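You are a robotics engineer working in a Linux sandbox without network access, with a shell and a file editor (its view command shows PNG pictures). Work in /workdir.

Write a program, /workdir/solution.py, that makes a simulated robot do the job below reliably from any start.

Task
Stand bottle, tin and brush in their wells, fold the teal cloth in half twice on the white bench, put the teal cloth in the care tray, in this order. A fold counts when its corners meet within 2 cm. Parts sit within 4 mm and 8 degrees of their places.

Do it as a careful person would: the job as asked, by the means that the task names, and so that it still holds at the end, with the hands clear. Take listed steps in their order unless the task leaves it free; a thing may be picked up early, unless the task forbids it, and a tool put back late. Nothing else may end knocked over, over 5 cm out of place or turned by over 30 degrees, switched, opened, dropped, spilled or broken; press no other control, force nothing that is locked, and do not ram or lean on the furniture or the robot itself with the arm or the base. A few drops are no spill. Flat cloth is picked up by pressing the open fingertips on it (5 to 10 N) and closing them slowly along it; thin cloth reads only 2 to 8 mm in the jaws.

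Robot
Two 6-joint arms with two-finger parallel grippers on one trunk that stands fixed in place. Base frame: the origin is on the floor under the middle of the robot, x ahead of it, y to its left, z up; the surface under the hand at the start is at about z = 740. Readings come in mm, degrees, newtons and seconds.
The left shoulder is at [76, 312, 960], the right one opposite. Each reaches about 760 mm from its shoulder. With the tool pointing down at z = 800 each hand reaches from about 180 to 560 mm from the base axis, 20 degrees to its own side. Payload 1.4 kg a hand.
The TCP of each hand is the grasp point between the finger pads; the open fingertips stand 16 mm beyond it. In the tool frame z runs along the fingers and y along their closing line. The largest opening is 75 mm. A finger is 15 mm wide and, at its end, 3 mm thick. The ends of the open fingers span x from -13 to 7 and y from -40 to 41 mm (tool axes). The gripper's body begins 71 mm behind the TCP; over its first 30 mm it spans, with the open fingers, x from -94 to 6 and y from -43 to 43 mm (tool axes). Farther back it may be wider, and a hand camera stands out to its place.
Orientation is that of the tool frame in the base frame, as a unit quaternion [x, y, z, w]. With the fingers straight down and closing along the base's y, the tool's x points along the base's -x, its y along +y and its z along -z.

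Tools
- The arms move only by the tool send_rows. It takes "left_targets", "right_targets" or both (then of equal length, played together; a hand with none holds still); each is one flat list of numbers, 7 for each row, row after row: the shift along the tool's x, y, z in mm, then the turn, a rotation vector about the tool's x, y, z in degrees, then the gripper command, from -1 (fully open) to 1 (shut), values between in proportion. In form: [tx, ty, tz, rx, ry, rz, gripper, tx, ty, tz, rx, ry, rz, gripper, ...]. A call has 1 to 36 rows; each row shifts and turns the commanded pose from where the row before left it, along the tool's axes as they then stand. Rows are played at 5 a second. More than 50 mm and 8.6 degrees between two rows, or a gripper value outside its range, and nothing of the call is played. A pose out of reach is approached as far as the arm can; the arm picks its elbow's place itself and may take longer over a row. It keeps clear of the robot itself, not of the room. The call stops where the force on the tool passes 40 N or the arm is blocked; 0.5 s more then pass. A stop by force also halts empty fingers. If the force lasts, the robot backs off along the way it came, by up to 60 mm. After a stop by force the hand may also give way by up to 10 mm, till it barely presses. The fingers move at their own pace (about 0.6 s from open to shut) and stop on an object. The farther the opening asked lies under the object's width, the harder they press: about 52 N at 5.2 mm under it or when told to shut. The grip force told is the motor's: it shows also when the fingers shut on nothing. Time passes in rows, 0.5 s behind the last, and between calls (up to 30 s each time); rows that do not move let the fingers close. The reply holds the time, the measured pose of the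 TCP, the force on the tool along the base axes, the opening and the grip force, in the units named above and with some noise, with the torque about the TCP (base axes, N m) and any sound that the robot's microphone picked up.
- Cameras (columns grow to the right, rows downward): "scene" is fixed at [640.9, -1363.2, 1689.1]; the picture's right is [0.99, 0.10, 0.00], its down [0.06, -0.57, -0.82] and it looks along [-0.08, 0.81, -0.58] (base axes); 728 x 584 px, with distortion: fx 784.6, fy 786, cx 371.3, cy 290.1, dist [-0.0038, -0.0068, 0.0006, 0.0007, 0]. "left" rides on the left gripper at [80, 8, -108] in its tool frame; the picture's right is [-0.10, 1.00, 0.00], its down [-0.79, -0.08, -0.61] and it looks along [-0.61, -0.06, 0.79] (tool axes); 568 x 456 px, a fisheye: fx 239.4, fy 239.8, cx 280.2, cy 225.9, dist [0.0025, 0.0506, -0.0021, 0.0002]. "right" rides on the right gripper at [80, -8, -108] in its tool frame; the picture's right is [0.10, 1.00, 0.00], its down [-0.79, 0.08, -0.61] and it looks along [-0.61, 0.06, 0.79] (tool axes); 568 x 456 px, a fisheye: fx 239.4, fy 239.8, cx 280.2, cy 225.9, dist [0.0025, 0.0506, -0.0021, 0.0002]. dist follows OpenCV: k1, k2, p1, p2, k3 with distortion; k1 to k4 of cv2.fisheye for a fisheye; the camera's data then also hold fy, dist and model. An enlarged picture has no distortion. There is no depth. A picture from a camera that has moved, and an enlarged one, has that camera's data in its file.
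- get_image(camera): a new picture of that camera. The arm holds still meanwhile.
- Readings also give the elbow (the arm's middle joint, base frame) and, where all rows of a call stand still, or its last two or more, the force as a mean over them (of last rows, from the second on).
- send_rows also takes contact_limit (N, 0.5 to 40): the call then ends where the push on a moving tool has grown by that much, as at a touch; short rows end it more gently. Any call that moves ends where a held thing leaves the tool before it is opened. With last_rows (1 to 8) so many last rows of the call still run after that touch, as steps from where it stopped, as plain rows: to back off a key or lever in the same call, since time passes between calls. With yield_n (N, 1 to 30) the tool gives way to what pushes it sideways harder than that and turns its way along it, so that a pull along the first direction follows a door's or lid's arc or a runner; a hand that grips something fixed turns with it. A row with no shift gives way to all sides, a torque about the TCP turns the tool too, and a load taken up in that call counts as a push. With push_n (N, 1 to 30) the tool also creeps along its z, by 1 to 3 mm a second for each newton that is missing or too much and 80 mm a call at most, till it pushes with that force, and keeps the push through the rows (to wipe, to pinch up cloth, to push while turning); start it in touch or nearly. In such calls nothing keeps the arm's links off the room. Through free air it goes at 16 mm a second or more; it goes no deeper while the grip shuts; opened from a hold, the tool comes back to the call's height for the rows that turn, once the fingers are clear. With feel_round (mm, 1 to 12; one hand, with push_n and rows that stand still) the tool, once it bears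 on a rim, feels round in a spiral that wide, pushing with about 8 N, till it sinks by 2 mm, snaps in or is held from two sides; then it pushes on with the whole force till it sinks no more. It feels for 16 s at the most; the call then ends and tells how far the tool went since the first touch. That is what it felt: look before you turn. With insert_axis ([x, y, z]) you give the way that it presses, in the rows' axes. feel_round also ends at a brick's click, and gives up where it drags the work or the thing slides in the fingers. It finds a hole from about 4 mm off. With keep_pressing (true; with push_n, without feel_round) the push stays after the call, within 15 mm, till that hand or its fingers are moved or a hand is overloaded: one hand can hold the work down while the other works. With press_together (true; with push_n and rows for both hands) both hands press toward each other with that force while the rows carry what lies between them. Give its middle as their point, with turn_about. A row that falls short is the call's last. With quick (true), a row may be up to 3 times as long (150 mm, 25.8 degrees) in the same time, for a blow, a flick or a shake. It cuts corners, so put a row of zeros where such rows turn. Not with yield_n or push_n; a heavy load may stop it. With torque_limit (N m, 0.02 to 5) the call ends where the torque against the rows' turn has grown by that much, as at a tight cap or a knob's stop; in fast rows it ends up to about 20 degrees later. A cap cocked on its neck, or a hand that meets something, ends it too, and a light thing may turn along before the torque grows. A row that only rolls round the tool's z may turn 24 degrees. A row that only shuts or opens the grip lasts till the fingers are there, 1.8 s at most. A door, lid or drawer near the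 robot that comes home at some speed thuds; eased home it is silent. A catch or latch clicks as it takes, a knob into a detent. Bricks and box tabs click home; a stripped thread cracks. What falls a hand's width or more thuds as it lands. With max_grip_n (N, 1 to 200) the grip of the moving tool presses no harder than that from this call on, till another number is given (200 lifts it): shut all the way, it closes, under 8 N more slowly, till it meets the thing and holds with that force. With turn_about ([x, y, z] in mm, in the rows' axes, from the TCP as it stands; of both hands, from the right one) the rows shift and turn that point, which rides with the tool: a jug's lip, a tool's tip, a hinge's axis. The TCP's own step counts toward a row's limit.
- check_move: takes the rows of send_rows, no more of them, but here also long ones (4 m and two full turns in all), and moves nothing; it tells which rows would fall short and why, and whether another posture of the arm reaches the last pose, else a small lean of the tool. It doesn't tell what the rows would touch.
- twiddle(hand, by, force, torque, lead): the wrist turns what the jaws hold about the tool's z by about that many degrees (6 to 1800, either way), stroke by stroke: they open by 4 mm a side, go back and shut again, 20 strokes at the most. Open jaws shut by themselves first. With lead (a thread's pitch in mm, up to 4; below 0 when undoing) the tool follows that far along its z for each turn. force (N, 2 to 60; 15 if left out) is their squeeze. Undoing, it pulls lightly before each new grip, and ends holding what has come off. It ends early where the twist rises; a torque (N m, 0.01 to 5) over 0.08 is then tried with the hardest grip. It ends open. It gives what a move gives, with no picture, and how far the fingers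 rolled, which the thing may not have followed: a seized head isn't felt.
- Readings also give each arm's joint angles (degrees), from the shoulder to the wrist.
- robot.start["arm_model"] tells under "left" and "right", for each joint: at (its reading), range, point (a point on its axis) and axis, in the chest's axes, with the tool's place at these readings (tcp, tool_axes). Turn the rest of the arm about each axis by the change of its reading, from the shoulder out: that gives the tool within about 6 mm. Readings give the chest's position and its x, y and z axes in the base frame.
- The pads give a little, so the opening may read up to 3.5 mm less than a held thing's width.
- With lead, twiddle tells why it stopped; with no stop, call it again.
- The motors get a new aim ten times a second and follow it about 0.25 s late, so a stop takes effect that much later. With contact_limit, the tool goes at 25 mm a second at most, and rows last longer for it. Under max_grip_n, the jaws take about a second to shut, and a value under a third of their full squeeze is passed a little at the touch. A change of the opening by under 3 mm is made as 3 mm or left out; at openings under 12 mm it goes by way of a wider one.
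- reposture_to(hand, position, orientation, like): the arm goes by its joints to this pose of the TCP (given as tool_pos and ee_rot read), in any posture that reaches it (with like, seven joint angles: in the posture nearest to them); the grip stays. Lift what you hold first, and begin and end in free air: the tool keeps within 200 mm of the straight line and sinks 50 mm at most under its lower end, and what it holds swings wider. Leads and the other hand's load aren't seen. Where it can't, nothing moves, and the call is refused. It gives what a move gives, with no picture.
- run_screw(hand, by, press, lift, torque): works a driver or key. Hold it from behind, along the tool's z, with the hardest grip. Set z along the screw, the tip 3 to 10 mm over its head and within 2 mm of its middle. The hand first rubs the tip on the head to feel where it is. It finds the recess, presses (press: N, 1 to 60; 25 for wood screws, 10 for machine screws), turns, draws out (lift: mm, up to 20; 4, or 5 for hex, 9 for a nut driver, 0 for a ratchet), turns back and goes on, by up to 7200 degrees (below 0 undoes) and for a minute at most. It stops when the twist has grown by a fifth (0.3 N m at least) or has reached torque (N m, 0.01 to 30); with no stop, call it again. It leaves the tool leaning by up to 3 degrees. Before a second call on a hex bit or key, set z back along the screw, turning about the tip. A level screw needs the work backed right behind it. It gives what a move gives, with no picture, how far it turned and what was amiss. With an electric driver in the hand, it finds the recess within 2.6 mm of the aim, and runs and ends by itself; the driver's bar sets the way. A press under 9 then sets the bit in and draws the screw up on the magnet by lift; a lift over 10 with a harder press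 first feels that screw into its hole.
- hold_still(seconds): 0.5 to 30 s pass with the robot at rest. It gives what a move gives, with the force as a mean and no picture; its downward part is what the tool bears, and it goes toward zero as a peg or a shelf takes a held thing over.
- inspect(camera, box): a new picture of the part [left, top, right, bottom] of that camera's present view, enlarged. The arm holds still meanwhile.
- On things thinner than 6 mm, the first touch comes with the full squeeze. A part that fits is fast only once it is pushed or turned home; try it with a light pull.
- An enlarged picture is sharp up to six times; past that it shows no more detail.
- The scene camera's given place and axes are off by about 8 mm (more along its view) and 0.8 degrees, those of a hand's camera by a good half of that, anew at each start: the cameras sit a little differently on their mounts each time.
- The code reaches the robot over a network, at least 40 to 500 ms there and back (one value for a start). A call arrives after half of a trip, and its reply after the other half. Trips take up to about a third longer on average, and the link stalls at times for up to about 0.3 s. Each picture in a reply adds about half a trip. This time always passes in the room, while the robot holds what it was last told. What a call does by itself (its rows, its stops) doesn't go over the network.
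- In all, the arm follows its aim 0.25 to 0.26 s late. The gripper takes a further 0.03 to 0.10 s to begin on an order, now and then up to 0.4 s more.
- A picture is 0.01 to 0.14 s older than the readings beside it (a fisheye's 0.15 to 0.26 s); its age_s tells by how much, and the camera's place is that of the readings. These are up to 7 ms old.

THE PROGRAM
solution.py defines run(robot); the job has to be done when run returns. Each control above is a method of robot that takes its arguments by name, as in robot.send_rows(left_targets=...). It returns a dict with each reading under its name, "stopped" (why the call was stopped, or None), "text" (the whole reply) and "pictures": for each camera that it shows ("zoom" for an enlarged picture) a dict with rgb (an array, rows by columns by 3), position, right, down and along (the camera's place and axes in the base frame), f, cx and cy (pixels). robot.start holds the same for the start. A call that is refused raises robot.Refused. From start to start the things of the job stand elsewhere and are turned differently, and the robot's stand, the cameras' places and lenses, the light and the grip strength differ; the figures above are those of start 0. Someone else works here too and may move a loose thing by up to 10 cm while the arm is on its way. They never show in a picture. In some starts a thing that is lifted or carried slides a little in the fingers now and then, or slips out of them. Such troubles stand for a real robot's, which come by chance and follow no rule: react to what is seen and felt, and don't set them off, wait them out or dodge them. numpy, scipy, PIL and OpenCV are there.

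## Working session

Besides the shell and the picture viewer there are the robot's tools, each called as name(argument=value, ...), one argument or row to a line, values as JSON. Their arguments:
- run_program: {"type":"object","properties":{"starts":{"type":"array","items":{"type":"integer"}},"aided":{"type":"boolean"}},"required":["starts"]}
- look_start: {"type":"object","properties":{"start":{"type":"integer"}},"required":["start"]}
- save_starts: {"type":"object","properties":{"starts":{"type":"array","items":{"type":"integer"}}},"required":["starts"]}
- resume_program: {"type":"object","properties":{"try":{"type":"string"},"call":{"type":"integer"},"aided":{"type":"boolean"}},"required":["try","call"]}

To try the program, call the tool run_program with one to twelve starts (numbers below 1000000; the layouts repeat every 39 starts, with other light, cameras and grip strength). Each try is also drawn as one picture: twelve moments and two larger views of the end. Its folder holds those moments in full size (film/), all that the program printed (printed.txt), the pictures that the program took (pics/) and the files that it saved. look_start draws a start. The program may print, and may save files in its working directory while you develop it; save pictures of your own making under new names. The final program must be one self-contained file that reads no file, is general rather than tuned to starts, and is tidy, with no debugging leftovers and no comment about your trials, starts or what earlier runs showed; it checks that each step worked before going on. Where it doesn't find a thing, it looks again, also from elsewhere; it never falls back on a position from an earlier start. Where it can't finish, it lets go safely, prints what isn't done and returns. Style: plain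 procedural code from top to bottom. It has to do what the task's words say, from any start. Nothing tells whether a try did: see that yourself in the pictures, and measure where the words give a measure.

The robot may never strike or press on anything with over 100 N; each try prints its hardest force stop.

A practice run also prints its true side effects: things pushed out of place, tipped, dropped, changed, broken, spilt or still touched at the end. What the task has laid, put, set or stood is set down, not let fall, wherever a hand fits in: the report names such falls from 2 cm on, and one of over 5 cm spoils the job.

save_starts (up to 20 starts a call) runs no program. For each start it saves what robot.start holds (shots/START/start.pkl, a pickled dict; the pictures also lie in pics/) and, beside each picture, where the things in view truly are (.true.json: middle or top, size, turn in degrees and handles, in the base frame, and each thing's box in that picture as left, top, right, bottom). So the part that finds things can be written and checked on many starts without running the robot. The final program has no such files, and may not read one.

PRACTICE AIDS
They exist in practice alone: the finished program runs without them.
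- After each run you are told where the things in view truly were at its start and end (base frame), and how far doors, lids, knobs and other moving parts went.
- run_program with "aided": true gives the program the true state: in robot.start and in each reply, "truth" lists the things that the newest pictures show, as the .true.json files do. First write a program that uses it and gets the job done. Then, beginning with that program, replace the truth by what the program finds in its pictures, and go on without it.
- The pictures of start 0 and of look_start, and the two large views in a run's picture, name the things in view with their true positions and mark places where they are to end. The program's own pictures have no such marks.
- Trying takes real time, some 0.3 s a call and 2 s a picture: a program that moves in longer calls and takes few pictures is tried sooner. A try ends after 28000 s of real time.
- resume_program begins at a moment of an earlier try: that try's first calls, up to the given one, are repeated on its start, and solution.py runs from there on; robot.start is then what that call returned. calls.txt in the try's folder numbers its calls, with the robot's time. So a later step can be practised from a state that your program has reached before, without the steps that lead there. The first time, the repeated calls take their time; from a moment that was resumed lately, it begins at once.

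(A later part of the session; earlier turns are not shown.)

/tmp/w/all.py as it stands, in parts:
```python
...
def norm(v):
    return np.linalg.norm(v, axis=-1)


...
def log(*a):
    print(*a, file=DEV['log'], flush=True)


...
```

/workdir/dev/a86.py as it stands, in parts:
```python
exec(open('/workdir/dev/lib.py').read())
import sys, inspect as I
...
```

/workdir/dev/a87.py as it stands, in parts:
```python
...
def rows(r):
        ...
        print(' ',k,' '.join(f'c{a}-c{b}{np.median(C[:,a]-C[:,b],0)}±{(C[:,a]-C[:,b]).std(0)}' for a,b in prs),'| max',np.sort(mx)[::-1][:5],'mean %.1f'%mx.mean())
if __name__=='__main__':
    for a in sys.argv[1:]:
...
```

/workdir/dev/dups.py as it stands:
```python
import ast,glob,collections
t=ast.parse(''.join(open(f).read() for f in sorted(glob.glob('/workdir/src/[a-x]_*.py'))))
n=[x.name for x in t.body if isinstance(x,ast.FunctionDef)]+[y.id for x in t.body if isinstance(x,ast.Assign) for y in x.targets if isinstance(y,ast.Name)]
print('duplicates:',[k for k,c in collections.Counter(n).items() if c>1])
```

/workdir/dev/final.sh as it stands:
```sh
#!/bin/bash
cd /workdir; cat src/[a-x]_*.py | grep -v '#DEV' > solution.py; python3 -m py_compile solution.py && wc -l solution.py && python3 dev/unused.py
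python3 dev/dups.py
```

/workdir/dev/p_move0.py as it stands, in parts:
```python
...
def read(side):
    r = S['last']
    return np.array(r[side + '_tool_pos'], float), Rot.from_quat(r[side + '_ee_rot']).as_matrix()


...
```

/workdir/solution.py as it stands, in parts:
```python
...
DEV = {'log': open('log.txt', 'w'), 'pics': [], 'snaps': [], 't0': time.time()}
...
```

```bash
cd /workdir && sed -n 1,108p src/f_cloth.py; sed -n 171,264p src/f_cloth.py; sed -n 374,400p src/f_cloth.py
```

```text
# ---------------------------------------------------------------- measuring the cloth

def outline_in(cam):
    """The points of the cloth's outline that lie against bare bench, and their inward normals."""
    rim, ok = cloth_rim(cam)
    if len(rim) and 'hand' not in cam:
        for name, pose in S['things'].items():
            ok &= sample(cv2.dilate(covers(cam, name, pose), np.ones((15, 15))), project(cam, rim)) == 0
    return rim[ok], np.cross(UP, rim_tangents(rim))[ok]


def edge_line(outline, guess, inward, half, depth=40.0):
    """The straight edge across from guess, as a point on it and its inward normal; None where it doesn't show."""
    points, normals = outline
    side = np.cross(inward, UP)
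    a, d = (points - guess) @ side, (points - guess) @ inward
    near = (np.abs(a) < half) & (np.abs(d) < depth) & (normals @ inward > 0.85)
    if near.sum() < max(4, half / 5):
        return None
    fit = least_squares(lambda x: np.r_[x[0] + x[1] * a[near] - d[near], 8 * x[1]], [np.median(d[near]), 0.0], loss=robust(near.sum())).x
    return at(guess + fit[0] * inward, CLOTH_LEVEL), unit(inward - fit[1] * side)


def crossing(a, b):
    return at(np.linalg.solve([a[1][:2], b[1][:2]], [a[0] @ a[1], b[0] @ b[1]]), CLOTH_LEVEL)


def corner_near(outline, guess, one, other, half):
    """The corner near guess between the edges that have these inward normals, or None."""
    corner = None
    for half, depth in ((half, 40.0), (11.0, 10.0)):
        lines = [edge_line(outline, guess + b * (half + 1), a, half, depth) for a, b in ((one, other), (other, one))]
        if None in lines:
            break
        corner = guess = crossing(*lines)
    return corner


def spot_cloth(robot, rank):
    """Takes the hands out of the way and looks at the cloth. Gives the enlarged picture, or None."""
    park(robot, SIDES, patch(S['corners'].mean(0), 200), rank)
    rim = cloth_rim(picture(robot, 'scene'))[0]
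    return zoom_on(robot, 'scene', rim, 25.0) if len(rim) > 100 else None


def measure_cloth(cam):
    """Finds the corners (near left, near right, far right, far left) of the cloth as it lies. Gives how many of its sides show."""
    rim, outline = cloth_rim(cam)[0], outline_in(cam)
    yaw = wrap(cv2.minAreaRect(rim[:, :2].astype(np.float32))[2], 90)
    lines, corners, shown = [], [], 0
    for inward in (along(yaw + a) for a in (0, 90, 180, 270)):
        side = np.cross(inward, UP)
        guesses = [inward * np.percentile(rim @ inward, part) + side * (np.min(rim @ side) + np.ptp(rim @ side) / 2) for part in (3, 15)]
        line = next(filter(None, (edge_line(outline, guess, inward, np.ptp(rim @ side) / 2 - 15, 25.0) for guess in guesses)), None)
        lines.append(line or (guesses[0], inward))
        shown += line is not None

    # A corner that stands up looks farther out than it is; there the sides' crossing is taken.
    for a, b in zip(lines[-1:] + lines, lines):
        rough = crossing(a, b)
        fine = (corner_near(outline, rough, a[1], b[1], half) for half in (25.0, 55.0))
        corners.append(next((corner for corner in fine if corner is not None and norm(corner - rough) < 22), rough))
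    S['corners'], S['cloth_view'] = np.array(corners), cam
    log_cloth('measured', 4 - shown, cam)  #DEV
    return shown


def cloth_axes():
    """The directions of the cloth's sides: away from the robot, and to the left."""
    c = S['corners']
    yaw = heading(c[2] + c[3] - c[0] - c[1] + np.cross(c[0] + c[3] - c[1] - c[2], UP))
    return along(yaw), along(yaw + 90)


def count_folds(robot):
    """How often the cloth on the bench is folded in half, by its size; None where that fits none of its shapes in any view."""
    for rank in (0, 0, 1, 2, 3):
        cam = spot_cloth(robot, rank)
        shown = measure_cloth(cam) if cam else 0
        for folds, (shape, least) in enumerate((([1, 1], 3), ([1, 0.5], 3), ([0.5, 0.5], 2))):
            excess = side_lengths(S['corners']) - CLOTH_SIDE * np.tile(shape, 2)
            if shown >= least and excess.min() > -30 and np.sort(excess)[2] < 30 and excess.max() < 60:
                return folds
    return None


def ruffles():
    """The points well inside the folded cloth at which a loose flap showed when it was measured."""
    cam, grid = S['cloth_view'], level_grid(S['corners'].mean(0), (130, 130), 1.0)
    uv = project(cam, grid)
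    inside = cv2.erode(sample(cloth_mask(cam).astype(np.uint8), uv) * in_view(cam, uv), np.ones((41, 41))) > 0
    light = np.log(cv2.GaussianBlur(sample(colours(cam)[..., 1], uv), (0, 0), 1.0) + 0.02)
    return grid[inside & (norm(np.stack(np.gradient(light), -1)) > 0.03)]


def bench_edge():
    """How far ahead the bench begins, by the scene camera's last view."""
    cam, nearest = S['scene_view'], min(S['tray'][0] - TRAY_HALF[0], S['corners'][:, 0].min())
    steps = np.arange(nearest - 130, nearest + 12, 2.0)
    grid = np.stack(np.meshgrid(steps, S['tray'][1] + np.arange(-200, 560, 20.0), [BENCH]), -1)[:, :, 0]
    rise = np.median(gaussian_filter1d(sample(colours(cam).mean(2), project(cam, grid)), 1.5, axis=1, order=1), axis=0)
    return steps[np.argmax(rise)] if rise.max() > 0.025 else nearest


# ---------------------------------------------------------------- handling the cloth

def press(robot, poses, opening, push):
    """Brings the fingertips down on the cloth."""
    set_grip(robot, poses, opening)
    above = {s: raised(pose, 4) for s, pose in poses.items()}
    move(robot, above, step=15)
    settle(robot, above, 0.7, 3)
    wait(robot, poses, 7, push_n=push)


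def lift_off(robot, sides, by):
    """Raises hands that have pressed on something."""
    low = {s: reading(s)[0][2] for s in sides}
    for rise in (24, 12, 12, 12, 12):
        down = {s: rise * UP for s in sides if reading(s)[0][2] < low[s] + 6}
        if down:
            nudge(robot, down, step=8)
    take_up(sides)
    return carry(robot, {s: [(at(fingertips(s), BENCH + by), *angles_of(where(s)[1]))] for s in sides})


def pinch(robot, edges, opening, push, tilt, lead):
    """Presses the fingertips down astride the cloth's edge and closes them along it, the inner one staying where it pins the layers.

    Edges gives for each hand a point of the edge, its inward normal and the hand's yaw. Gives where the fingertips came down."""
    poses = {s: reach_to(s, p + inward * (opening / 2 - 4), yaw, tilt * np.sign(along(yaw + 90) @ inward)) for s, (p, inward, yaw) in edges.items()}
    press(robot, poses, opening, push)
    spots = {s: fingertips(s) for s in edges}
    log('pressed', [(np.round(where(s)[0] - poses[s][0], 1), np.round(vec_of(poses[s][1].T @ where(s)[1]), 1)) for s in edges])  #DEV
    steps = [*np.linspace(opening, 12, int((opening - 12) / 3.3) + 1)[1:], 0.0]
    play(robot, {s: [(S['aim'][s][0] + inward * ((opening - max(w, 3)) / 2 + lead * k / len(steps)), S['aim'][s][1], grip_for(w))
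                     for k, w in enumerate(steps, 1)] for s, (_, inward, _) in edges.items()}, push_n=push)
    for _ in range(2):
        if any(width(s) > 10.5 for s in edges):
            set_grip(robot, edges, 0, 1, push_n=push)
    log('PINCH', [(width(s), squeeze(s), round(plies(s), 1)) for s in edges], [round((fingertips(s) - e[0]) @ e[1], 1) for s, e in edges.items()])  #DEV
    return spots


def pat(robot, tracks):
    """Takes the fingertips through their points and presses the cloth flat under the last ones."""
    poses = carry(robot, tracks)
    press(robot, {s: raised(pose, BENCH + 3 - tracks[s][-1][0][2]) for s, pose in poses.items()}, 24, 8)
    lift_off(robot, list(tracks), 55)


def lies_still(robot):
    """Whether the scene camera sees no cloth outside the place where it was measured."""
    before = np.r_[cloth_rim(S['cloth_view'])[0], S['corners']]
    hull = cv2.convexHull(before[:, :2].astype(np.float32))
    depths = np.array([cv2.pointPolygonTest(hull, tuple(p[:2]), True) for p in outline_in(zoom_on(robot, 'scene', before, 60.0))[0]])
    log('STILL', len(depths), np.sum(depths < -3), np.sum(depths < -7))  #DEV
    return np.sum(depths < -7) < 25


def outline_round(robot, side, point):
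    """The cloth's outline as a hand's camera sees it round a point, also where a sheen makes the cloth pale."""
    cam = picture(robot, side)
    return max((outline_in({**cam, 'teal': teal}) for teal in (TEAL, 0.15)), key=lambda outline: np.sum(norm(outline[0] - point) < 50))


def edge_point(robot, side, point, inward):
    """The point of the cloth's edge that a hand's camera sees across from point, else point itself."""
    line = edge_line(outline_round(robot, side, point), point, inward, 20.0)
    log('edge', line and line[0] - point)  #DEV
    return line[0] if line else point


def hover(robot, edges, opening):
    """Takes the hands to a little over the edges that they are to pinch. Gives whether they got there and the cloth still lies as measured."""
    set_grip(robot, edges, 75)
    poses = {s: reach_to(s, p + inward * (opening / 2 - 4) + 45 * UP, yaw) for s, (p, inward, yaw) in edges.items()}
    if go_to(robot, poses) and go_to(robot, poses):
        return False
    wait(robot, edges)
    return lies_still(robot)


def take_edges(robot, edges, opening, push, lead, least):
    """Pinches the edges, again where a hand has no more than least layers or has jammed. Gives where each took hold, or None."""
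    sides, spots = list(edges), {}
    for tilt in (1.5, 2.3, 0.7):
        spots.update(pinch(robot, edges, opening, push, tilt, lead))
        edges = {s: edge for s, edge in edges.items() if not least < plies(s) < 7.5}
        if not edges:
            return spots
        set_grip(robot, edges, 30, push_n=2)
        lift_off(robot, edges, 45)
        set_grip(robot, edges, 75)
        edges = {s: (p + inward * min((edge_point(robot, s, p, inward) - p) @ inward, 0), inward, yaw) for s, (p, inward, yaw) in edges.items()}
    set_grip(robot, sides, 75)
    lift_off(robot, sides, 60)
    return None


def second_fold(robot):
    """Lays the right end of the folded cloth on its left end."""
    side, across, opening = 'left', 82.0, 46.0
    ahead, left = cloth_axes()
    yaw, c = heading(ahead), S['corners']
    point = c[2] - across * ahead
    if not hover(robot, {side: (point, left, yaw)}, opening):
        return
    point = edge_point(robot, side, point, left)
    spots = take_edges(robot, {side: (point, left, yaw)}, opening, 10, 10.0, 3.7)
    if not spots or not lifts_all(robot, side, point, left, yaw):
        return
    across = (c[2] - spots[side]) @ ahead
    drag = max(c[3][1] - max(185, S['tray'][1] + TRAY_HALF[1] + 390), 10)
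    end = at(c[3] - across * ahead - drag * left, BENCH)
    carry(robot, {side: [(end + y * left + h * UP, yaw) for y, h in ((-280, 55), (-260, 70), (-190, 80))]})

    # The hand's camera tells where the left end has been drawn to.
    cam, corner = picture(robot, side), end + across * ahead
    seen, line = corner_near(outline_in(cam), corner, -ahead, -left, 30.0), edge_line(outline_in(cam), end, -left, 70.0)
    log_cloth('dragged2', seen, line, corner)  #DEV
    if seen is not None and line is not None:
        corner, left = on_level(cam, project(cam, seen), BENCH + 9) - 6.5 * ahead + 1.5 * left, -line[1]
        ahead = np.cross(left, UP)
    log('SCENE', corner, across)  #DEV
    end, yaw = at(corner - across * ahead, BENCH), heading(ahead)
    S['corners'] = c + at(end - 86 * left - c.mean(0), 0)
```

```bash
cd /workdir && for s in 3028 3024; do echo == $s; awk '/^measured/{n++} n>=2' runs/098_start$s/log.txt | grep -n "" | sed -n '/PINCH/,$p' | awk '/measured/{m++} m==1' | cut -d: -f2- | cut -c1-210 | head -56; done
```

```text
== 3028
measured 0 [[297, 278], [317, -65], [485, -51], [463, 294]] [344.6 169.  347.3 166.9]
   TRUE [[466, 286, 750], [480, -49, 752], [485, -50, 741], [459, 292, 741]] top 762.0 open 0.52 d03 13 d12 12 d01 335 d23 343 d02 336 d13 342
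  #320 t354.9 l n1 p[ 319.1  300.2 1002.1] d[-0.9  0.2  1.5] dR[ 0.1  0.1 -0.4] F[ 1.2 -0.2  0.2] w75.0 g0.1  
  #321 t358.9 l n17 p[407.1 -38.6 808.4] d[ 2.2 -0.   5. ] dR[-0.2  0.  -0.2] F[ 1.6 -0.9  1.9] w75.0 g0.0  
  #322 t359.8 l n1 p[407.2 -38.4 808.7] d[1.7 0.2 3.8] dR[-0.2  0.  -0.2] F[-0.6  0.2  0.8] w75.0 g0.1  
  #323 picture scene zoom
STILL 259 0 0
  #324 picture left 
edge [-0.   0.1  0. ]
  #325 t361.2 l n1 p[407.4 -38.1 805.7] d[1.9 0.5 0.8] dR[-0.2 -0.1 -0.2] F[ 1.1 -1.3  0.3] w46.0 g0.1  
  #326 t362.4 l n3 p[406.3 -38.6 768.5] d[1.5 0.2 6.1] dR[-0.2 -0.3  0.1] F[-2.2  3.3  0.5] w46.0 g0.1  
  #327 t363.5 l n1 p[405.6 -39.5 762.8] d[ 2.  -0.4  5.8] dR[-0.1 -0.4  0.1] F[-8.   9.   1.5] w46.0 g0.1  
  #328 t364.3 l n1 p[405.9 -39.6 763.2] d[ 2.9 -1.   6.5] dR[-0.2 -0.8  0.1] F[ 8.9 -7.9  1.2] w46.0 g0.0  
  #329 t365.1 l n1 p[405.9 -39.1 762.9] d[ 3.8 -1.   7. ] dR[-0.3 -0.9  0.2] F[-1.8  1.3  1. ] w46.0 g0.0  
  #330 t367.1 l n7 p[408.5 -38.9 761.3] d[ 6.4 -0.9  5.3] dR[-0.3 -0.9  0.1] F[-2.9  2.7  8.1] w46.0 g0.7 {'push_n': 10} 
pressed [(array([ 3.7, -0. ,  3. ]), array([ 0.1, -0.2,  0. ]))]
  #331 t370.5 l n11 p[412.3 -28.4 761. ] d[  6.2 -21.2  -0.6] dR[-3.9 -1.  -0.9] F[-3.   0.3 12.4] w4.5 g54.3 {'push_n': 10} 
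PINCH [(4.5, 54.3, 4.4)] [np.float64(27.8)]
  #332 t371.7 l n3 p[413.7 -24.9 762.8] d[  1.5   3.4 -22.1] dR[ 0.6 -0.1  0.2] F[ 4.8 -5.9  3.7] w4.5 g54.2  
  #333 t372.7 l n2 p[410.2 -17.2 763.1] d[ -1.9  11.3 -33.6] dR[2.4 0.7 0.5] F[ 0.2 -0.7  0.9] w4.5 g54.2  
  #334 t373.7 l n2 p[406.  -12.2 766.7] d[-4.1  5.1 -8.2] dR[1.4 1.3 0. ] F[-2.   1.2 -0.8] w4.5 g53.7  
  #335 t375.0 l n3 p[404.6  -8.6 796.9] d[-1.2  3.7 -4.8] dR[ 0.7  0.3 -0. ] F[-2.9  1.8 -0.9] w4.5 g54.0  
  #336 t376.0 l n2 p[414.7   4.9 818.1] d[3.2 4.  1.5] dR[ 0.6 -0.8  0.3] F[ 6.9 -5.3 -0.2] w4.5 g54.5  
  #337 picture scene zoom
LIFT 83 4.5
  #338 t379.7 l n14 p[410.5  -4.4 834.9] d[ 1.7  5.2 -1.8] dR[ 0.9 -0.6  0.1] F[ 7.3 -7.1 -0.4] w4.5 g54.1  
  #339 picture left 
dragged2 [494.1 220.5 741.5] (array([397.8, 203.8, 741.5]), array([ 0.1, -1. , -0. ])) [471.2 185.3 740. ]
   TRUE [[480, 205, 750], [467, -19, 844], [468, -40, 802], [473, 211, 741]] top 844.0 open 0.37 d03 13 d12 47 d01 243 d23 258 d02 251 d13 252
SCENE [479.7 212.4 749. ] 71.93150738629465
  #340 t382.9 l n12 p[416.1 169.1 771.5] d[ 7.3  3.4 10.5] dR[ 0.7 -1.5  0.1] F[ 3.7 -1.3  1.6] w4.5 g53.8  
landed [  9.2 -34.3  15.6]
  #341 t383.7 l n1 p[415.2 168.9 770.4] d[10.2  4.1 12.2] dR[ 0.6 -2.4  0.2] F[ 2.6 -0.3  1.4] w4.5 g54.2  
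  #342 t384.6 l n1 p[416.3 167.8 770. ] d[14.2  3.8 13.8] dR[ 0.5 -3.  -0.1] F[0.6 1.1 3.8] w4.5 g54.3  
release [417.5 167.9 754.1] 4.5
  #343 picture scene zoom
  #344 t385.7 l n1 p[411.4 169.2 767.2] d[ 9.3  5.3 11. ] dR[ 0.7 -2.3  0.2] F[-1.9  0.3  2.3] w23.5 g0.1  
  #345 t389.8 l n17 p[406.9 217.8 806.1] d[0.9 3.1 0.1] dR[0.6 0.1 0.4] F[-2.9  0.7 -1.4] w23.5 g0.0  
  #346 picture scene zoom
stroked2
   TRUE [[482, 207, 741], [478, 216, 741], [487, 205, 758], [473, 211, 741]] top 777.0 open 0.27 d03 10 d12 22 d01 10 d23 23 d02 18 d13 7
  #347 t391.4 l n4 p[413.3 192.8 774.7] d[2.2 4.7 6.2] dR[ 0.3 -0.5  0.3] F[-2.   1.2  1. ] w23.5 g0.2  
  #348 t392.2 l n1 p[411.5 190.  768.7] d[2.2 6.  5.5] dR[ 0.5 -0.6  0.5] F[-1.2  2.1  1.5] w23.5 g0.0  
  #349 t393.0 l n1 p[412.1 189.3 768.1] d[3.1 7.  5. ] dR[ 0.5 -0.7  0.4] F[ 5.9 -2.2 -1.1] w23.5 g0.0  
  #350 t395.2 l n8 p[463.2 196.3 775. ] d[2.4 2.2 6.5] dR[ 0.2 -0.7  0.1] F[-7.6  1.5  0.7] w23.5 g0.0  
  #351 t396.1 l n1 p[463.6 196.2 775.3] d[2.8 2.1 6.7] dR[ 0.1 -0.8  0.1] F[-3.4  0.   0.1] w23.5 g0.0  
  #352 t396.9 l n1 p[463.6 196.2 775.3] d[2.8 2.1 6.7] dR[ 0.1 -0.8  0.1] F[-2.4 -0.1  0.7] w23.5 g0.0  
  #353 t397.7 l n1 p[462.3 196.5 770.8] d[1.5 2.5 7.8] dR[ 0.2 -0.5  0.1] F[-3.9 -0.1  1.1] w23.5 g0.1  
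  #354 t398.5 l n1 p[462.  195.5 764.2] d[2.5 3.6 7.9] dR[ 0.3 -0.9  0.1] F[-2.9  1.3  0.5] w23.5 g0.1  
  #355 t399.4 l n1 p[461.5 195.4 763.9] d[2.9 4.7 8.6] dR[ 0.4 -1.1  0. ] F[-2.3  0.8  0.5] w23.5 g0.0  
  #356 t400.2 l n1 p[461.5 194.7 763.5] d[3.5 5.2 9. ] dR[ 0.4 -0.9  0. ] F[-6.5  2.3  1.1] w23.5 g0.1  
  #357 t402.2 l n7 p[462.4 194.7 761.7] d[4.4 5.2 7.2] dR[ 0.5 -1.1  0.1] F[ 2.1 -1.   7. ] w23.5 g0.1 {'push_n': 8} 
  #358 t403.6 l n3 p[461.4 193.9 764.9] d[ -1.   -0.8 -20.8] dR[-0.   0.2 -0.1] F[10.6 -2.7 -1.3] w23.5 g0.1  
  #359 t404.6 l n2 p[458.3 194.9 772.8] d[ -4.1   0.3 -24.8] dR[ 0.3  1.2 -0.1] F[ 2.1 -0.1 -1.7] w23.5 g0.0  
  #360 t405.9 l n3 p[458.8 194.7 809.8] d[ 0.2 -0.3 -1.4] dR[0.1 0.1 0.2] F[-1.6  1.2 -2.3] w23.5 g0.0  
  #361 t406.9 l n1 p[460.3 195.  812.7] d[1.7 0.  1.5] dR[-0.2 -0.1  0.3] F[11.9 -3.4 -1. ] w75.0 g0.0  
== 3024
measured 0 [[298, 284], [318, -59], [487, -47], [464, 299]] [345.5 170.  347.9 166.3]
   TRUE [[465, 293, 750], [482, -43, 752], [487, -47, 741], [464, 296, 741]] top 759.0 open 0.54 d03 10 d12 13 d01 336 d23 344 d02 341 d13 340
  #352 t393.9 l n1 p[ 320.8  300.  1001.8] d[0.3 0.  1.2] dR[-0.1 -0.3 -0.2] F[ 1.   0.6 -0.6] w74.5 g0.1  
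  #353 t398.2 l n18 p[405. -36. 808.] d[ 1.6 -2.2  5.7] dR[-0.5 -0.5 -0.2] F[-8.7  7.   0.4] w74.5 g0.1  
  #354 t399.1 l n1 p[405.9 -34.9 808.1] d[ 2.  -0.4  4.1] dR[-0.2 -0.5  0.1] F[-2.9  1.1 -1. ] w74.5 g0.1  
  #355 picture scene zoom
STILL 417 0 0
  #356 picture left 
edge [ 0.1 -0.9  0. ]
  #357 t400.6 l n1 p[406.6 -35.5 808.2] d[ 2.7 -1.   4.2] dR[-0.4 -0.4  0.1] F[-2.5  1.5  0.3] w45.5 g0.1  
  #358 t401.9 l n3 p[404.9 -36.1 766.8] d[ 1.5 -0.9  5.4] dR[-0.5 -0.3 -0.1] F[-0.2 -0.3  0.6] w45.5 g0.1  
  #359 t402.7 l n1 p[403.6 -34.5 760.1] d[ 1.4 -0.   3.2] dR[-0.4 -0.1  0.1] F[-3.   2.7  0. ] w45.5 g0.0  
  #360 t403.6 l n1 p[404.2 -35.  760.8] d[ 2.  -0.   2.7] dR[-0.4 -0.4 -0. ] F[ 4.8 -2.9 -1.5] w45.5 g0.0  
  #361 t404.4 l n1 p[403.7 -35.1 761.5] d[2.1 0.1 2.8] dR[-0.3 -0.2  0. ] F[-3.3  2.7  0.1] w45.5 g0.0  
  #362 t406.5 l n7 p[404.3 -35.8 757.4] d[ 2.7 -0.7 -1.3] dR[-0.3 -0.3  0. ] F[-2.8  2.7  6.4] w45.8 g0.8 {'push_n': 10} 
pressed [(array([ 0.7, -0.6, -0.1]), array([-0.1,  0.1, -0. ]))]
  #363 t409.3 l n11 p[404.3 -22.8 757. ] d[  2.9 -18.2   0.1] dR[-3.1 -1.  -0.5] F[ 1.8 -3.6 12.3] w5.9 g23.4 {'push_n': 10} 
PINCH [(5.9, 23.4, 4.6)] [np.float64(30.5)]
  #364 t410.6 l n3 p[403.5 -19.7 758.8] d[ -0.7   3.2 -22.2] dR[0.2 0.1 0.5] F[ 3.9 -5.9  3.7] w4.2 g54.7  
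  #365 t411.6 l n2 p[401.  -14.6 760.1] d[ -3.3   8.3 -33.3] dR[1.7 0.6 0.5] F[-0.9 -1.   0.9] w4.2 g55.2  
  #366 t412.7 l n2 p[396.9  -9.7 762.8] d[-4.1  5.  -9.7] dR[ 1.2  0.9 -0. ] F[ 1.6 -2.8 -1.1] w4.2 g55.0  
  #367 t413.7 l n2 p[397.5  -9.4 774.4] d[ -3.6   5.3 -10.1] dR[1.4 1.1 0.1] F[ 0.5 -1.6 -1.2] w4.2 g54.9  
  #368 t414.8 l n2 p[397.9  -7.7 801. ] d[ 0.8  1.7 -0.1] dR[ 0.5  0.1 -0.1] F[-0.6  0.5 -1.8] w4.2 g55.2  
  #369 t415.8 l n2 p[404.4   9.5 817.6] d[2.1 2.7 1.5] dR[ 0.9 -0.3  0.1] F[ 6.1 -4.3 -2.6] w4.2 g55.2  
  #370 picture scene zoom
LIFT 90 4.2
  #371 t419.6 l n14 p[405.5  -8.5 837.8] d[2.7 1.2 1.7] dR[ 1.1 -0.9 -0.2] F[ 8.5 -7.3  0.4] w4.2 g55.1  
  #372 picture left 
dragged2 [487.8 213.7 741.5] (array([389.6, 197.2, 741.5]), array([ 0.1, -1. , -0. ])) [472.1 185.3 740. ]
   TRUE [[480, 205, 750], [465, -19, 847], [467, -34, 805], [478, 207, 741]] top 847.0 open 0.37 d03 9 d12 45 d01 245 d23 250 d02 246 d13 250
SCENE [475.2 207.  749. ] 81.40090182134308
  #373 t423.1 l n13 p[399.3 161.7 769.9] d[5.4 1.1 9. ] dR[ 0.7 -0.9 -0.5] F[-1.7  0.8  3. ] w4.2 g54.9  
landed [  6.3 -36.7  13.9]
  #374 t423.9 l n1 p[396.8 163.9 768.2] d[5.1 2.3 8.9] dR[ 1.  -1.3 -0.4] F[ 1.5 -0.5  1.1] w4.2 g55.1  
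release [397.9 164.1 752.2] 4.2
  #375 picture scene zoom
  #376 t429.8 l n1 p[396.6 163.6 768. ] d[4.9 2.  8.7] dR[ 0.9 -1.2 -0.2] F[-0.5  0.9  0.5] w24.1 g0.0  
  #377 t433.7 l n16 p[394.1 211.2 809.9] d[2.2 1.6 3.9] dR[ 0.5 -0.6 -0.4] F[ 1.6 -0.3 -0.1] w24.1 g0.0  
  #378 picture scene zoom
stroked2
   TRUE [[481, 205, 742], [468, 215, 742], [472, 207, 756], [478, 207, 741]] top 776.0 open 0.26 d03 4 d12 17 d01 16 d23 16 d02 17 d13 13
  #379 t435.3 l n4 p[412.9 185.5 779.2] d[ 6.9  1.6 11. ] dR[ 0.3 -1.3 -0.3] F[-0.7  0.8  1. ] w24.1 g0.0  
  #380 t436.4 l n2 p[407.4 185.  769.8] d[ 7.3  2.5 10.7] dR[ 0.4 -1.4 -0.2] F[ 0.2 -0.5  0.8] w24.1 g0.2  
  #381 t437.2 l n1 p[404.3 184.1 766.7] d[5.4 2.5 8.5] dR[ 0.7 -0.9 -0.1] F[-0.8  0.5  0.9] w24.1 g0.1  
  #382 t439.7 l n9 p[461.2 188.1 777.6] d[ 5.4 -1.   9.3] dR[ 0.3 -1.1  0.2] F[-5.   1.1  0.7] w24.1 g0.1  
  #383 t440.6 l n1 p[461.5 187.9 777.8] d[ 5.7 -1.2  9.5] dR[ 0.1 -1.1  0.2] F[-3.4 -0.8 -0.3] w24.1 g0.1  
  #384 t441.5 l n1 p[461.5 187.9 777.8] d[ 5.7 -1.2  9.5] dR[ 0.1 -1.1  0.2] F[-2.9  0.8  0.4] w24.1 g0.0  
  #385 t442.3 l n1 p[460.4 187.5 772.3] d[ 4.6 -1.6  9.4] dR[ 0.4 -0.7  0.1] F[-1.2  0.9  2.1] w24.1 g0.1  
  #386 t443.2 l n1 p[459.3 190.  766.5] d[ 7.5 -0.3 11.7] dR[ 0.4 -1.3 -0.2] F[ 5.  -1.9  0.2] w24.1 g0.1  
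  #387 t444.0 l n1 p[456.2 190.  763.9] d[ 7.4  0.5 12.1] dR[ 0.5 -1.3 -0.1] F[ 0.8 -0.6  1.1] w24.1 g0.1  
  #388 t444.9 l n1 p[454.6 189.8 762.1] d[ 6.2  1.2 11. ] dR[ 0.6 -1.4 -0.1] F[-2.4 -0.5  0.8] w24.1 g0.0  
  #389 t446.9 l n7 p[455.4 189.6 758.6] d[7.  1.  7.5] dR[ 0.6 -1.3 -0.2] F[-3.2  1.6  7.9] w24.1 g0.0 {'push_n': 8} 
  #390 t448.2 l n3 p[454.  190.8 762.5] d[ -1.5   1.3 -20.2] dR[ 0.1  0.6 -0. ] F[-1.6  0.4 -1.3] w24.1 g0.0  
  #391 t449.2 l n2 p[452.4 190.4 772.9] d[ -3.2   0.9 -21.9] dR[ 0.2  0.9 -0. ] F[ 0.  -0.1 -1.4] w24.1 g0.1  
  #392 t450.5 l n3 p[450.3 191.3 810.4] d[-1.6  0.9 -0.7] dR[-0.3  0.3  0.3] F[-5.   0.2 -1.2] w24.1 g0.0  
  #393 t451.7 l n1 p[451.6 190.4 811.9] d[-0.3 -0.   0.9] dR[-0.3 -0.1  0.1] F[ 2.  -1.5 -1.1] w74.9 g0.1  
```

```bash
cd /workdir && sed -n 400,421p src/f_cloth.py; sed -n 149,170p src/f_cloth.py; cat > dev/a88.py <<'E'
import sys; sys.path.insert(0,'/workdir/dev')
from a87 import *
def nums(s): return np.array([float(x) for x in re.findall(r'-?\d+\.?\d*(?:e-?\d+)?',s)])
def table(runs):
    T=[]
    for r in runs:
        for d,st,_ in rows(r):
            L=open(d+'/log.txt').read().replace('np.float64','').split('\n')
            i=max(k for k,l in enumerate(L) if l.startswith('SCENE'))
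            sc=nums(L[i]); corner,across=sc[:3],sc[3]
            dl=[l for l in L[:i] if l.startswith('dragged2')][-1]
            if 'None' in dl: continue
            n=nums(dl[8:]); left=-n[6:9]; left/=np.linalg.norm(left); ahead=np.cross(left,[0,0,1])
            tr=np.array(ast.literal_eval(L[i-1].split('TRUE')[1].split('top')[0].strip()),float)
            rel=nums([l for l in L[i:] if l.startswith('release')][0])[:3]
            k=max(k for k,l in enumerate(L[:i]) if l.startswith('pressed'))
            P=lambda l: nums(l.split(' p[')[1].split(']')[0])
            p0=P(L[k-1]); kk=next(j for j in range(k,i) if L[j].startswith('PINCH')); p1=P(L[kk-1]); w=nums(L[kk])
            m=max(k for k,l in enumerate(L[:i]) if l.startswith('measured')); mc=np.array(ast.literal_eval(L[m][L[m].index('[['):L[m].index(']]')+2]),float)
            F1=st['F1']; a1=np.cross((F1[3]-F1[2])/np.linalg.norm(F1[3]-F1[2]),[0,0,1])
            mid=lambda c:(c[1]+c[2])/2
            E=st['END']; F2=st['F2']
            T.append(dict(d=d,y=(E[2]-E[3])[0],y1=(E[1]-E[3])[0],yF=(F2[2]-F2[3])@ahead,over=(rel-corner)@ahead+across,overy=(rel-corner)@left,across=across,
                          cerr=(corner-tr[3])@ahead,drift=(p1-p0)@a1,driftx=(p1-p0)[0],c2err=(mc[2]-F1[2,:2])@a1[:2],c3err=(mc[3]-F1[3,:2])@a1[:2],
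                          ang1=np.degrees(np.arctan2(a1[1],a1[0])),ang2=np.degrees(np.arctan2(ahead[1],ahead[0])),w=w[0],c12=(F1[1]-F1[2])@a1,c03=(F1[0]-F1[3])@a1,x=corner[0],yy=corner[1]))
    return T
if __name__=='__main__':
    T=table(sys.argv[1:]); K=[k for k in T[0] if k!='d']
    print(' '*14,' '.join(k[:6].rjust(6) for k in K))
    for t in sorted(T,key=lambda t:t['y']): print(t['d'].split('/')[-1].ljust(14),' '.join('%6.1f'%t[k] for k in K))
    A=np.array([[t[k] for k in K] for t in T]); print('sd'.ljust(14),' '.join('%6.1f'%v for v in A.std(0))); print('corr'.ljust(14),' '.join('%6.2f'%v for v in np.corrcoef(A.T)[0]))
E
python3 dev/a88.py 072 081 093 098
```

```text
    S['corners'] = c + at(end - 86 * left - c.mean(0), 0)

    # A quick, steep landing keeps the loose corners spread; it is aimed short and low by what the arm trails.
    def way(points):
        return {side: [(end + x * ahead + y * left + h * UP, yaw) for x, y, h in points]}
    p, R = carry(robot, way([(0, -119, 68), (-2, -59, 47), (-3, -40.5, 16), (-3, -38, 5)]), 20.0)[side]
    log('landed', fingertips(side) - end)  #DEV
    settle(robot, {side: (p + 3 * ahead + 2 * left + 7 * UP, R)}, 1.5, 2)
    log('release', fingertips(side), width(side))  #DEV
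    snap(robot, end - 86 * left, 130)  #DEV
    set_grip(robot, [side], 24)
    carry(robot, way([(0, -19, 14), (0, -4, 15), (0, 11, 17), (0, 11, 50)]), 6.0)
    snap(robot, end - 86 * left, 130)  #DEV
    log_cloth('stroked2')  #DEV

    # A stroke along the edge runs out what the inner layers have humped up under the corner.
    settle(robot, carry(robot, way([(across - 70, -16, 40), (across - 70, -16, 12.5)])), 1.5, 2)
    carry(robot, way([(across - 20, -16, 12.5)]), 7.0)
    pat(robot, way([(across - 20, -16, 12.5)]))
    dev_top(robot, side, end - 60 * left, yaw)  #DEV


def carry(robot, tracks, step=16.0, opening=None):
    """Takes the fingertips through their points, each with a yaw and perhaps a tilt and a pitch, which gives way to what their reach asks."""
    rows = {}
    for s in tracks:
        p, R = true_pose(s, S['aim'][s])
        yaw, tilt, pitch = angles_of(R)
        rows[s] = [np.r_[p - tips_at(np.zeros(3), yaw, pitch, tilt)[0], yaw, tilt, pitch]]
    for there in zip(*tracks.values()):
        there = {s: np.r_[(*point, 0.0, 0.0)][:6] for s, point in zip(tracks, there)}
        n = int(max(max(norm((there[s] - rows[s][-1])[:3]) / step, norm((there[s] - rows[s][-1])[3:5]) / 4) for s in tracks)) + 1
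        for s in tracks:
            rows[s] += list(np.linspace(rows[s][-1], there[s], n + 1)[1:])
    goals = {}
    for s in tracks:
        need = np.array([rows[s][0][5]] + [pitch_for(s, row[:3], *row[3:]) for row in rows[s][1:]])
        ease = 3.0 * np.abs(np.subtract.outer(*[np.arange(len(need))] * 2))
        pitches = np.maximum(need - ease, 0).max(1) + np.minimum(need + ease, 0).min(1)
        goals[s] = [tips_at(row[:3], row[3], pitch, row[4]) for row, pitch in zip(rows[s][1:], pitches[1:])]
    move(robot, goals, step=45.0, turn=8.0, opening=opening)
    return {s: poses[-1] for s, poses in goals.items()}


                    y     y1     yF   over  overy across   cerr  drift driftx  c2err  c3err   ang1   ang2      w    c12    c03      x     yy
098_start3024    -9.0   -9.0   -9.0    0.2  -35.0   81.4   -2.8    0.9    0.0    0.0    0.2    3.8    5.7    5.9   -4.7    0.8  475.2  207.0
081_start1033    -6.0   -5.0   -6.3    0.8  -38.2   81.9  -14.5    2.3    1.8   -4.9  -12.8    2.2    5.7    4.6   -4.8   -4.1  460.4  283.5
081_start1055    -4.0   -9.0   -4.1   -2.0  -36.4   73.9   -0.9    2.3    1.4   -1.0    0.2    4.0    5.7    4.3   -7.8   -1.2  467.1  255.6
098_start3005    -2.0   -4.0   -4.0    1.7  -38.2   81.5   -4.6    0.8   -0.3    1.0   -0.6    4.8    5.7    6.3   -4.7   -1.3  459.5  240.9
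098_start3021    -2.0   -3.0   -4.7   -0.5  -36.3   82.0   -0.8    2.0    1.0   -0.1    1.1    4.3    5.7    4.7   -3.8    3.6  470.2  205.7
098_start3026    -2.0   -1.0   -3.2   -0.1  -36.2   81.5    1.3    1.5    0.3   -0.1    5.4    5.2    5.7    4.6   -4.7    5.5  472.5  207.9
081_start1086     0.0    1.0   -1.1   -0.4  -32.9   77.1    0.8    2.0    1.2    0.0   -1.6    3.5    5.7    4.8   -3.6    2.9  482.0  205.4
081_start1089     0.0    0.0    0.0    1.6  -40.3   75.7    3.8    3.1    2.1    0.0    5.1    4.3    0.0    6.1   -0.7    6.8  485.8  199.3
081_start1097     0.0   -1.0   -2.6   -0.7  -33.0   81.9    1.5    1.8    0.9   -1.0    3.1    4.5    5.7    5.0   -2.7    4.7  491.0  202.2
098_start3029     0.0    2.0    0.0    2.5  -37.7   69.8   -4.0    6.3    5.5   -0.9    3.3    3.7    0.0    4.6    0.3    2.1  514.0  250.0
072_start82       1.0   -1.0    1.9    1.0  -35.5   74.3    0.8    3.8    2.9    0.9   -1.1    3.8    5.7    4.3   -3.7   -5.3  463.6  286.8
098_start3006     1.0    3.0    0.4   -1.3  -31.7   76.2   -0.6    2.4    1.3   -0.9    2.2    4.2   11.3    4.6   -1.6    3.8  457.2  286.0
072_start40       2.0    1.0    1.5   -1.5  -33.0   77.6    5.5    2.9    1.8   -0.1    2.1    5.0    5.7    4.7   -5.9    2.5  478.9  200.8
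072_start67       2.0    0.0    0.2   -2.0  -36.3   81.8    1.3    1.6    0.6    0.0   -0.8    4.2    5.7    4.5   -2.6    1.8  471.4  207.1
081_start1009     2.0    1.0    1.4    2.5  -37.0   72.8    1.1    2.9    2.0    1.0    0.0    4.5    5.7    4.6   -4.7   -5.5  461.6  283.3
093_start3005     2.0    1.0    0.8    1.2  -38.3   80.4    0.3    1.4    0.3    0.1    0.9    4.7    5.7    4.6   -4.6   -2.2  464.1  245.0
098_start3011     2.0    4.0    2.9    0.7  -35.7   74.3   -0.3    2.2    1.4    1.9    1.3    3.7    5.7    4.4   -2.7    4.8  463.6  244.7
072_start41       3.0   -1.0    2.4   -0.1  -36.8   80.6    1.9    2.0    0.8    0.0    1.1    4.5    5.7    5.5   -3.7    2.7  470.1  240.2
072_start76       3.0    4.0    3.0   -0.3  -34.5   81.4    3.5    2.0    1.0   -1.0    4.4    4.2    5.7    4.9   -2.8    2.7  475.5  208.4
081_start1044     3.0    6.0    2.3    1.6  -38.6   81.9    3.6    1.5    0.5   -1.0    6.3    4.2    5.7    6.6    0.4    6.8  467.9  248.2
081_start1116     3.0    4.0    2.2   -0.0  -34.4   81.8    5.5    2.4    1.5    0.0    8.2    3.5    5.7    4.9   -1.8    8.7  468.8  315.1
093_start2999     3.0    5.0    1.1    0.8  -39.8   77.0    3.7    2.6    1.5    1.1    2.1    4.3    5.7    6.1   -1.8    3.5  463.1  285.9
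098_start3008     3.0    1.0    0.9   -0.7  -35.2   82.6    0.4    2.0    1.2   -0.1    2.1    3.7    5.7    4.6   -3.8    4.7  486.6  206.4
098_start3034     3.0    0.0    2.9    0.1  -35.6   81.0   -0.5    1.5    0.5   -1.0    0.2    3.5    5.7    4.4   -5.7    1.8  462.4  319.6
072_start39       4.0    6.0    2.8   -1.7  -33.7   79.0    5.3    2.6    1.6    0.0    5.2    3.8    5.7    6.4   -0.7    7.7  482.4  203.7
081_start1041     4.0    9.0    5.0    0.4  -36.9   81.8    8.4    2.5    1.9   -1.0    8.0    2.3    0.0    4.6    1.2    8.8  480.4  204.8
081_start1088     4.0    3.0    6.4    1.7  -37.6   73.8    4.4    2.4    1.3    2.0    0.0    4.3    5.7    4.6   -2.7    2.7  462.5  288.6
093_start3001     4.0    5.0    2.4   -0.8  -36.1   77.3    2.3    2.3    1.4   -0.9    3.4    3.8    5.7    6.1   -1.7    3.8  480.5  203.7
093_start3007     4.0    3.0    2.0    1.6  -37.3   74.8    2.2    2.9    2.1    0.0    3.2    3.7    5.7    4.8   -3.8    3.7  463.6  278.3
093_start3009     4.0    4.0    2.6   -0.7  -32.9   76.9    2.4    1.7    0.9    0.1    2.1    3.3    5.7    5.0   -3.7    3.7  479.6  202.1
093_start3003     5.0    5.0    4.8   -1.0  -33.5   77.6    4.8    2.4    1.6    0.9    2.1    3.7    5.7    6.0   -2.8    5.8  481.2  198.0
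098_start3010     5.0    3.0    3.6   -0.2  -37.2   81.8   -0.7    0.9    0.1    1.0    1.1    4.2    5.7    4.3   -4.8    4.7  463.6  254.1
072_start59       6.0    6.0    5.7    0.8  -35.8   80.8    4.5    1.4    0.6   -0.1    2.3    3.7    5.7    5.0   -2.7    3.8  471.6  235.6
093_start3000     6.0    6.0    5.6    1.2  -36.3   75.9    5.0    2.7    1.4   -0.1    4.2    5.2    5.7    4.8   -2.7    5.5  498.3  204.0
072_start45       7.0    7.0    6.4    1.5  -37.9   82.0    5.6    2.5    1.2   -0.1    3.3    5.5    5.7    6.2   -2.6    4.6  473.7  206.4
081_start1003     7.0    5.0    5.6   -0.3  -35.4   74.0    4.0    1.7    0.7    0.0    7.1    4.5    5.7    4.8   -3.8    4.6  484.4  207.8
072_start42       8.0    9.0    4.9   -0.4  -32.0   74.3    1.1    4.7    3.9    0.0    2.3    3.2   11.3    4.6   -1.5    4.0  462.2  291.8
098_start3004     8.0    6.0    8.9    0.3  -37.2   77.9    7.7    2.0    0.9    0.0    8.1    4.7    5.7    6.0   -2.8    8.6  483.7  208.7
093_start3002     9.0    6.0    9.3    0.9  -38.5   82.8    5.3    1.6    0.6   -0.1    6.3    4.7    5.7    6.3   -3.9    5.5  479.8  203.2
093_start3004     9.0    7.0    8.0   -2.3  -31.7   76.5    7.6    2.3    1.0    0.0    8.1    5.2   11.3    6.0   -5.8    8.4  485.9  205.4
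072_start46      10.0    5.0    9.1   -1.3  -35.2   75.6    1.0    0.1   -1.1    0.8   -2.0    5.0    5.7    6.5  -11.3   -1.4  468.0  256.6
081_start44      11.0   12.0    9.6   -1.2  -34.3   80.0    5.4    1.9    1.1   -1.0    7.2    3.7    5.7    4.7    1.2    7.8  484.6  203.3
093_start3006    11.0    8.0    7.9    1.4  -38.0   73.2    4.3    1.7    0.7   -0.9    7.0    4.0    5.7    5.9   -2.8    7.6  466.8  284.1
093_start3008    13.0   12.0   12.6    1.1  -37.3   76.1    5.5    1.6    0.5   -1.1    3.3    5.2    5.7    6.1   -3.6    6.6  497.7  204.4
093_start3010    13.0   12.0   11.4    1.7  -37.1   80.8    3.4   -0.2   -1.0    1.0    0.1    3.5    5.7    4.3   -4.7    2.7  469.7  256.5
098_start3028    15.0   12.0   14.5    5.6  -38.1   71.9    6.8    4.6    3.8   -0.1    4.1    4.3    5.7    4.5   -4.9    6.5  479.7  212.4
sd                4.8    4.8    4.8    1.4    2.1    3.5    3.9    1.1    1.1    1.0    3.6    0.7    2.0    0.7    2.2    3.5   11.7   36.4
corr             1.00   0.91   0.97   0.21  -0.02  -0.22   0.66  -0.03  -0.05   0.20   0.45   0.22   0.17   0.17   0.02   0.47   0.21  -0.08
```

```bash
cd /workdir && dev/final.sh && cp solution.py dev/final_v5.py && diff dev/final_v4.py solution.py; grep -c "DEV\|truth" solution.py
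```

```text
2240 solution.py
longest 161
{'errors': 9, 'last': 4, 'sightings': 6, 'tips': 3, 'things': 24, 'seated': 4, 'missed': 3, 'aim': 22, 'grip': 10, 'scene_error': 2, 'scene_view': 5, 'tray': 31, 'corners': 26, 'outline': 3, 'clouds': 3, 'cloth_view': 3, 'work': 3, 'to do': 5}
duplicates: []
2082c2082
<         corner, left = on_level(cam, project(cam, seen), BENCH + 9) - 3.5 * ahead, -line[1]
---
>         corner, left = on_level(cam, project(cam, seen), BENCH + 9) - 6.5 * ahead + 1.5 * left, -line[1]
0
```

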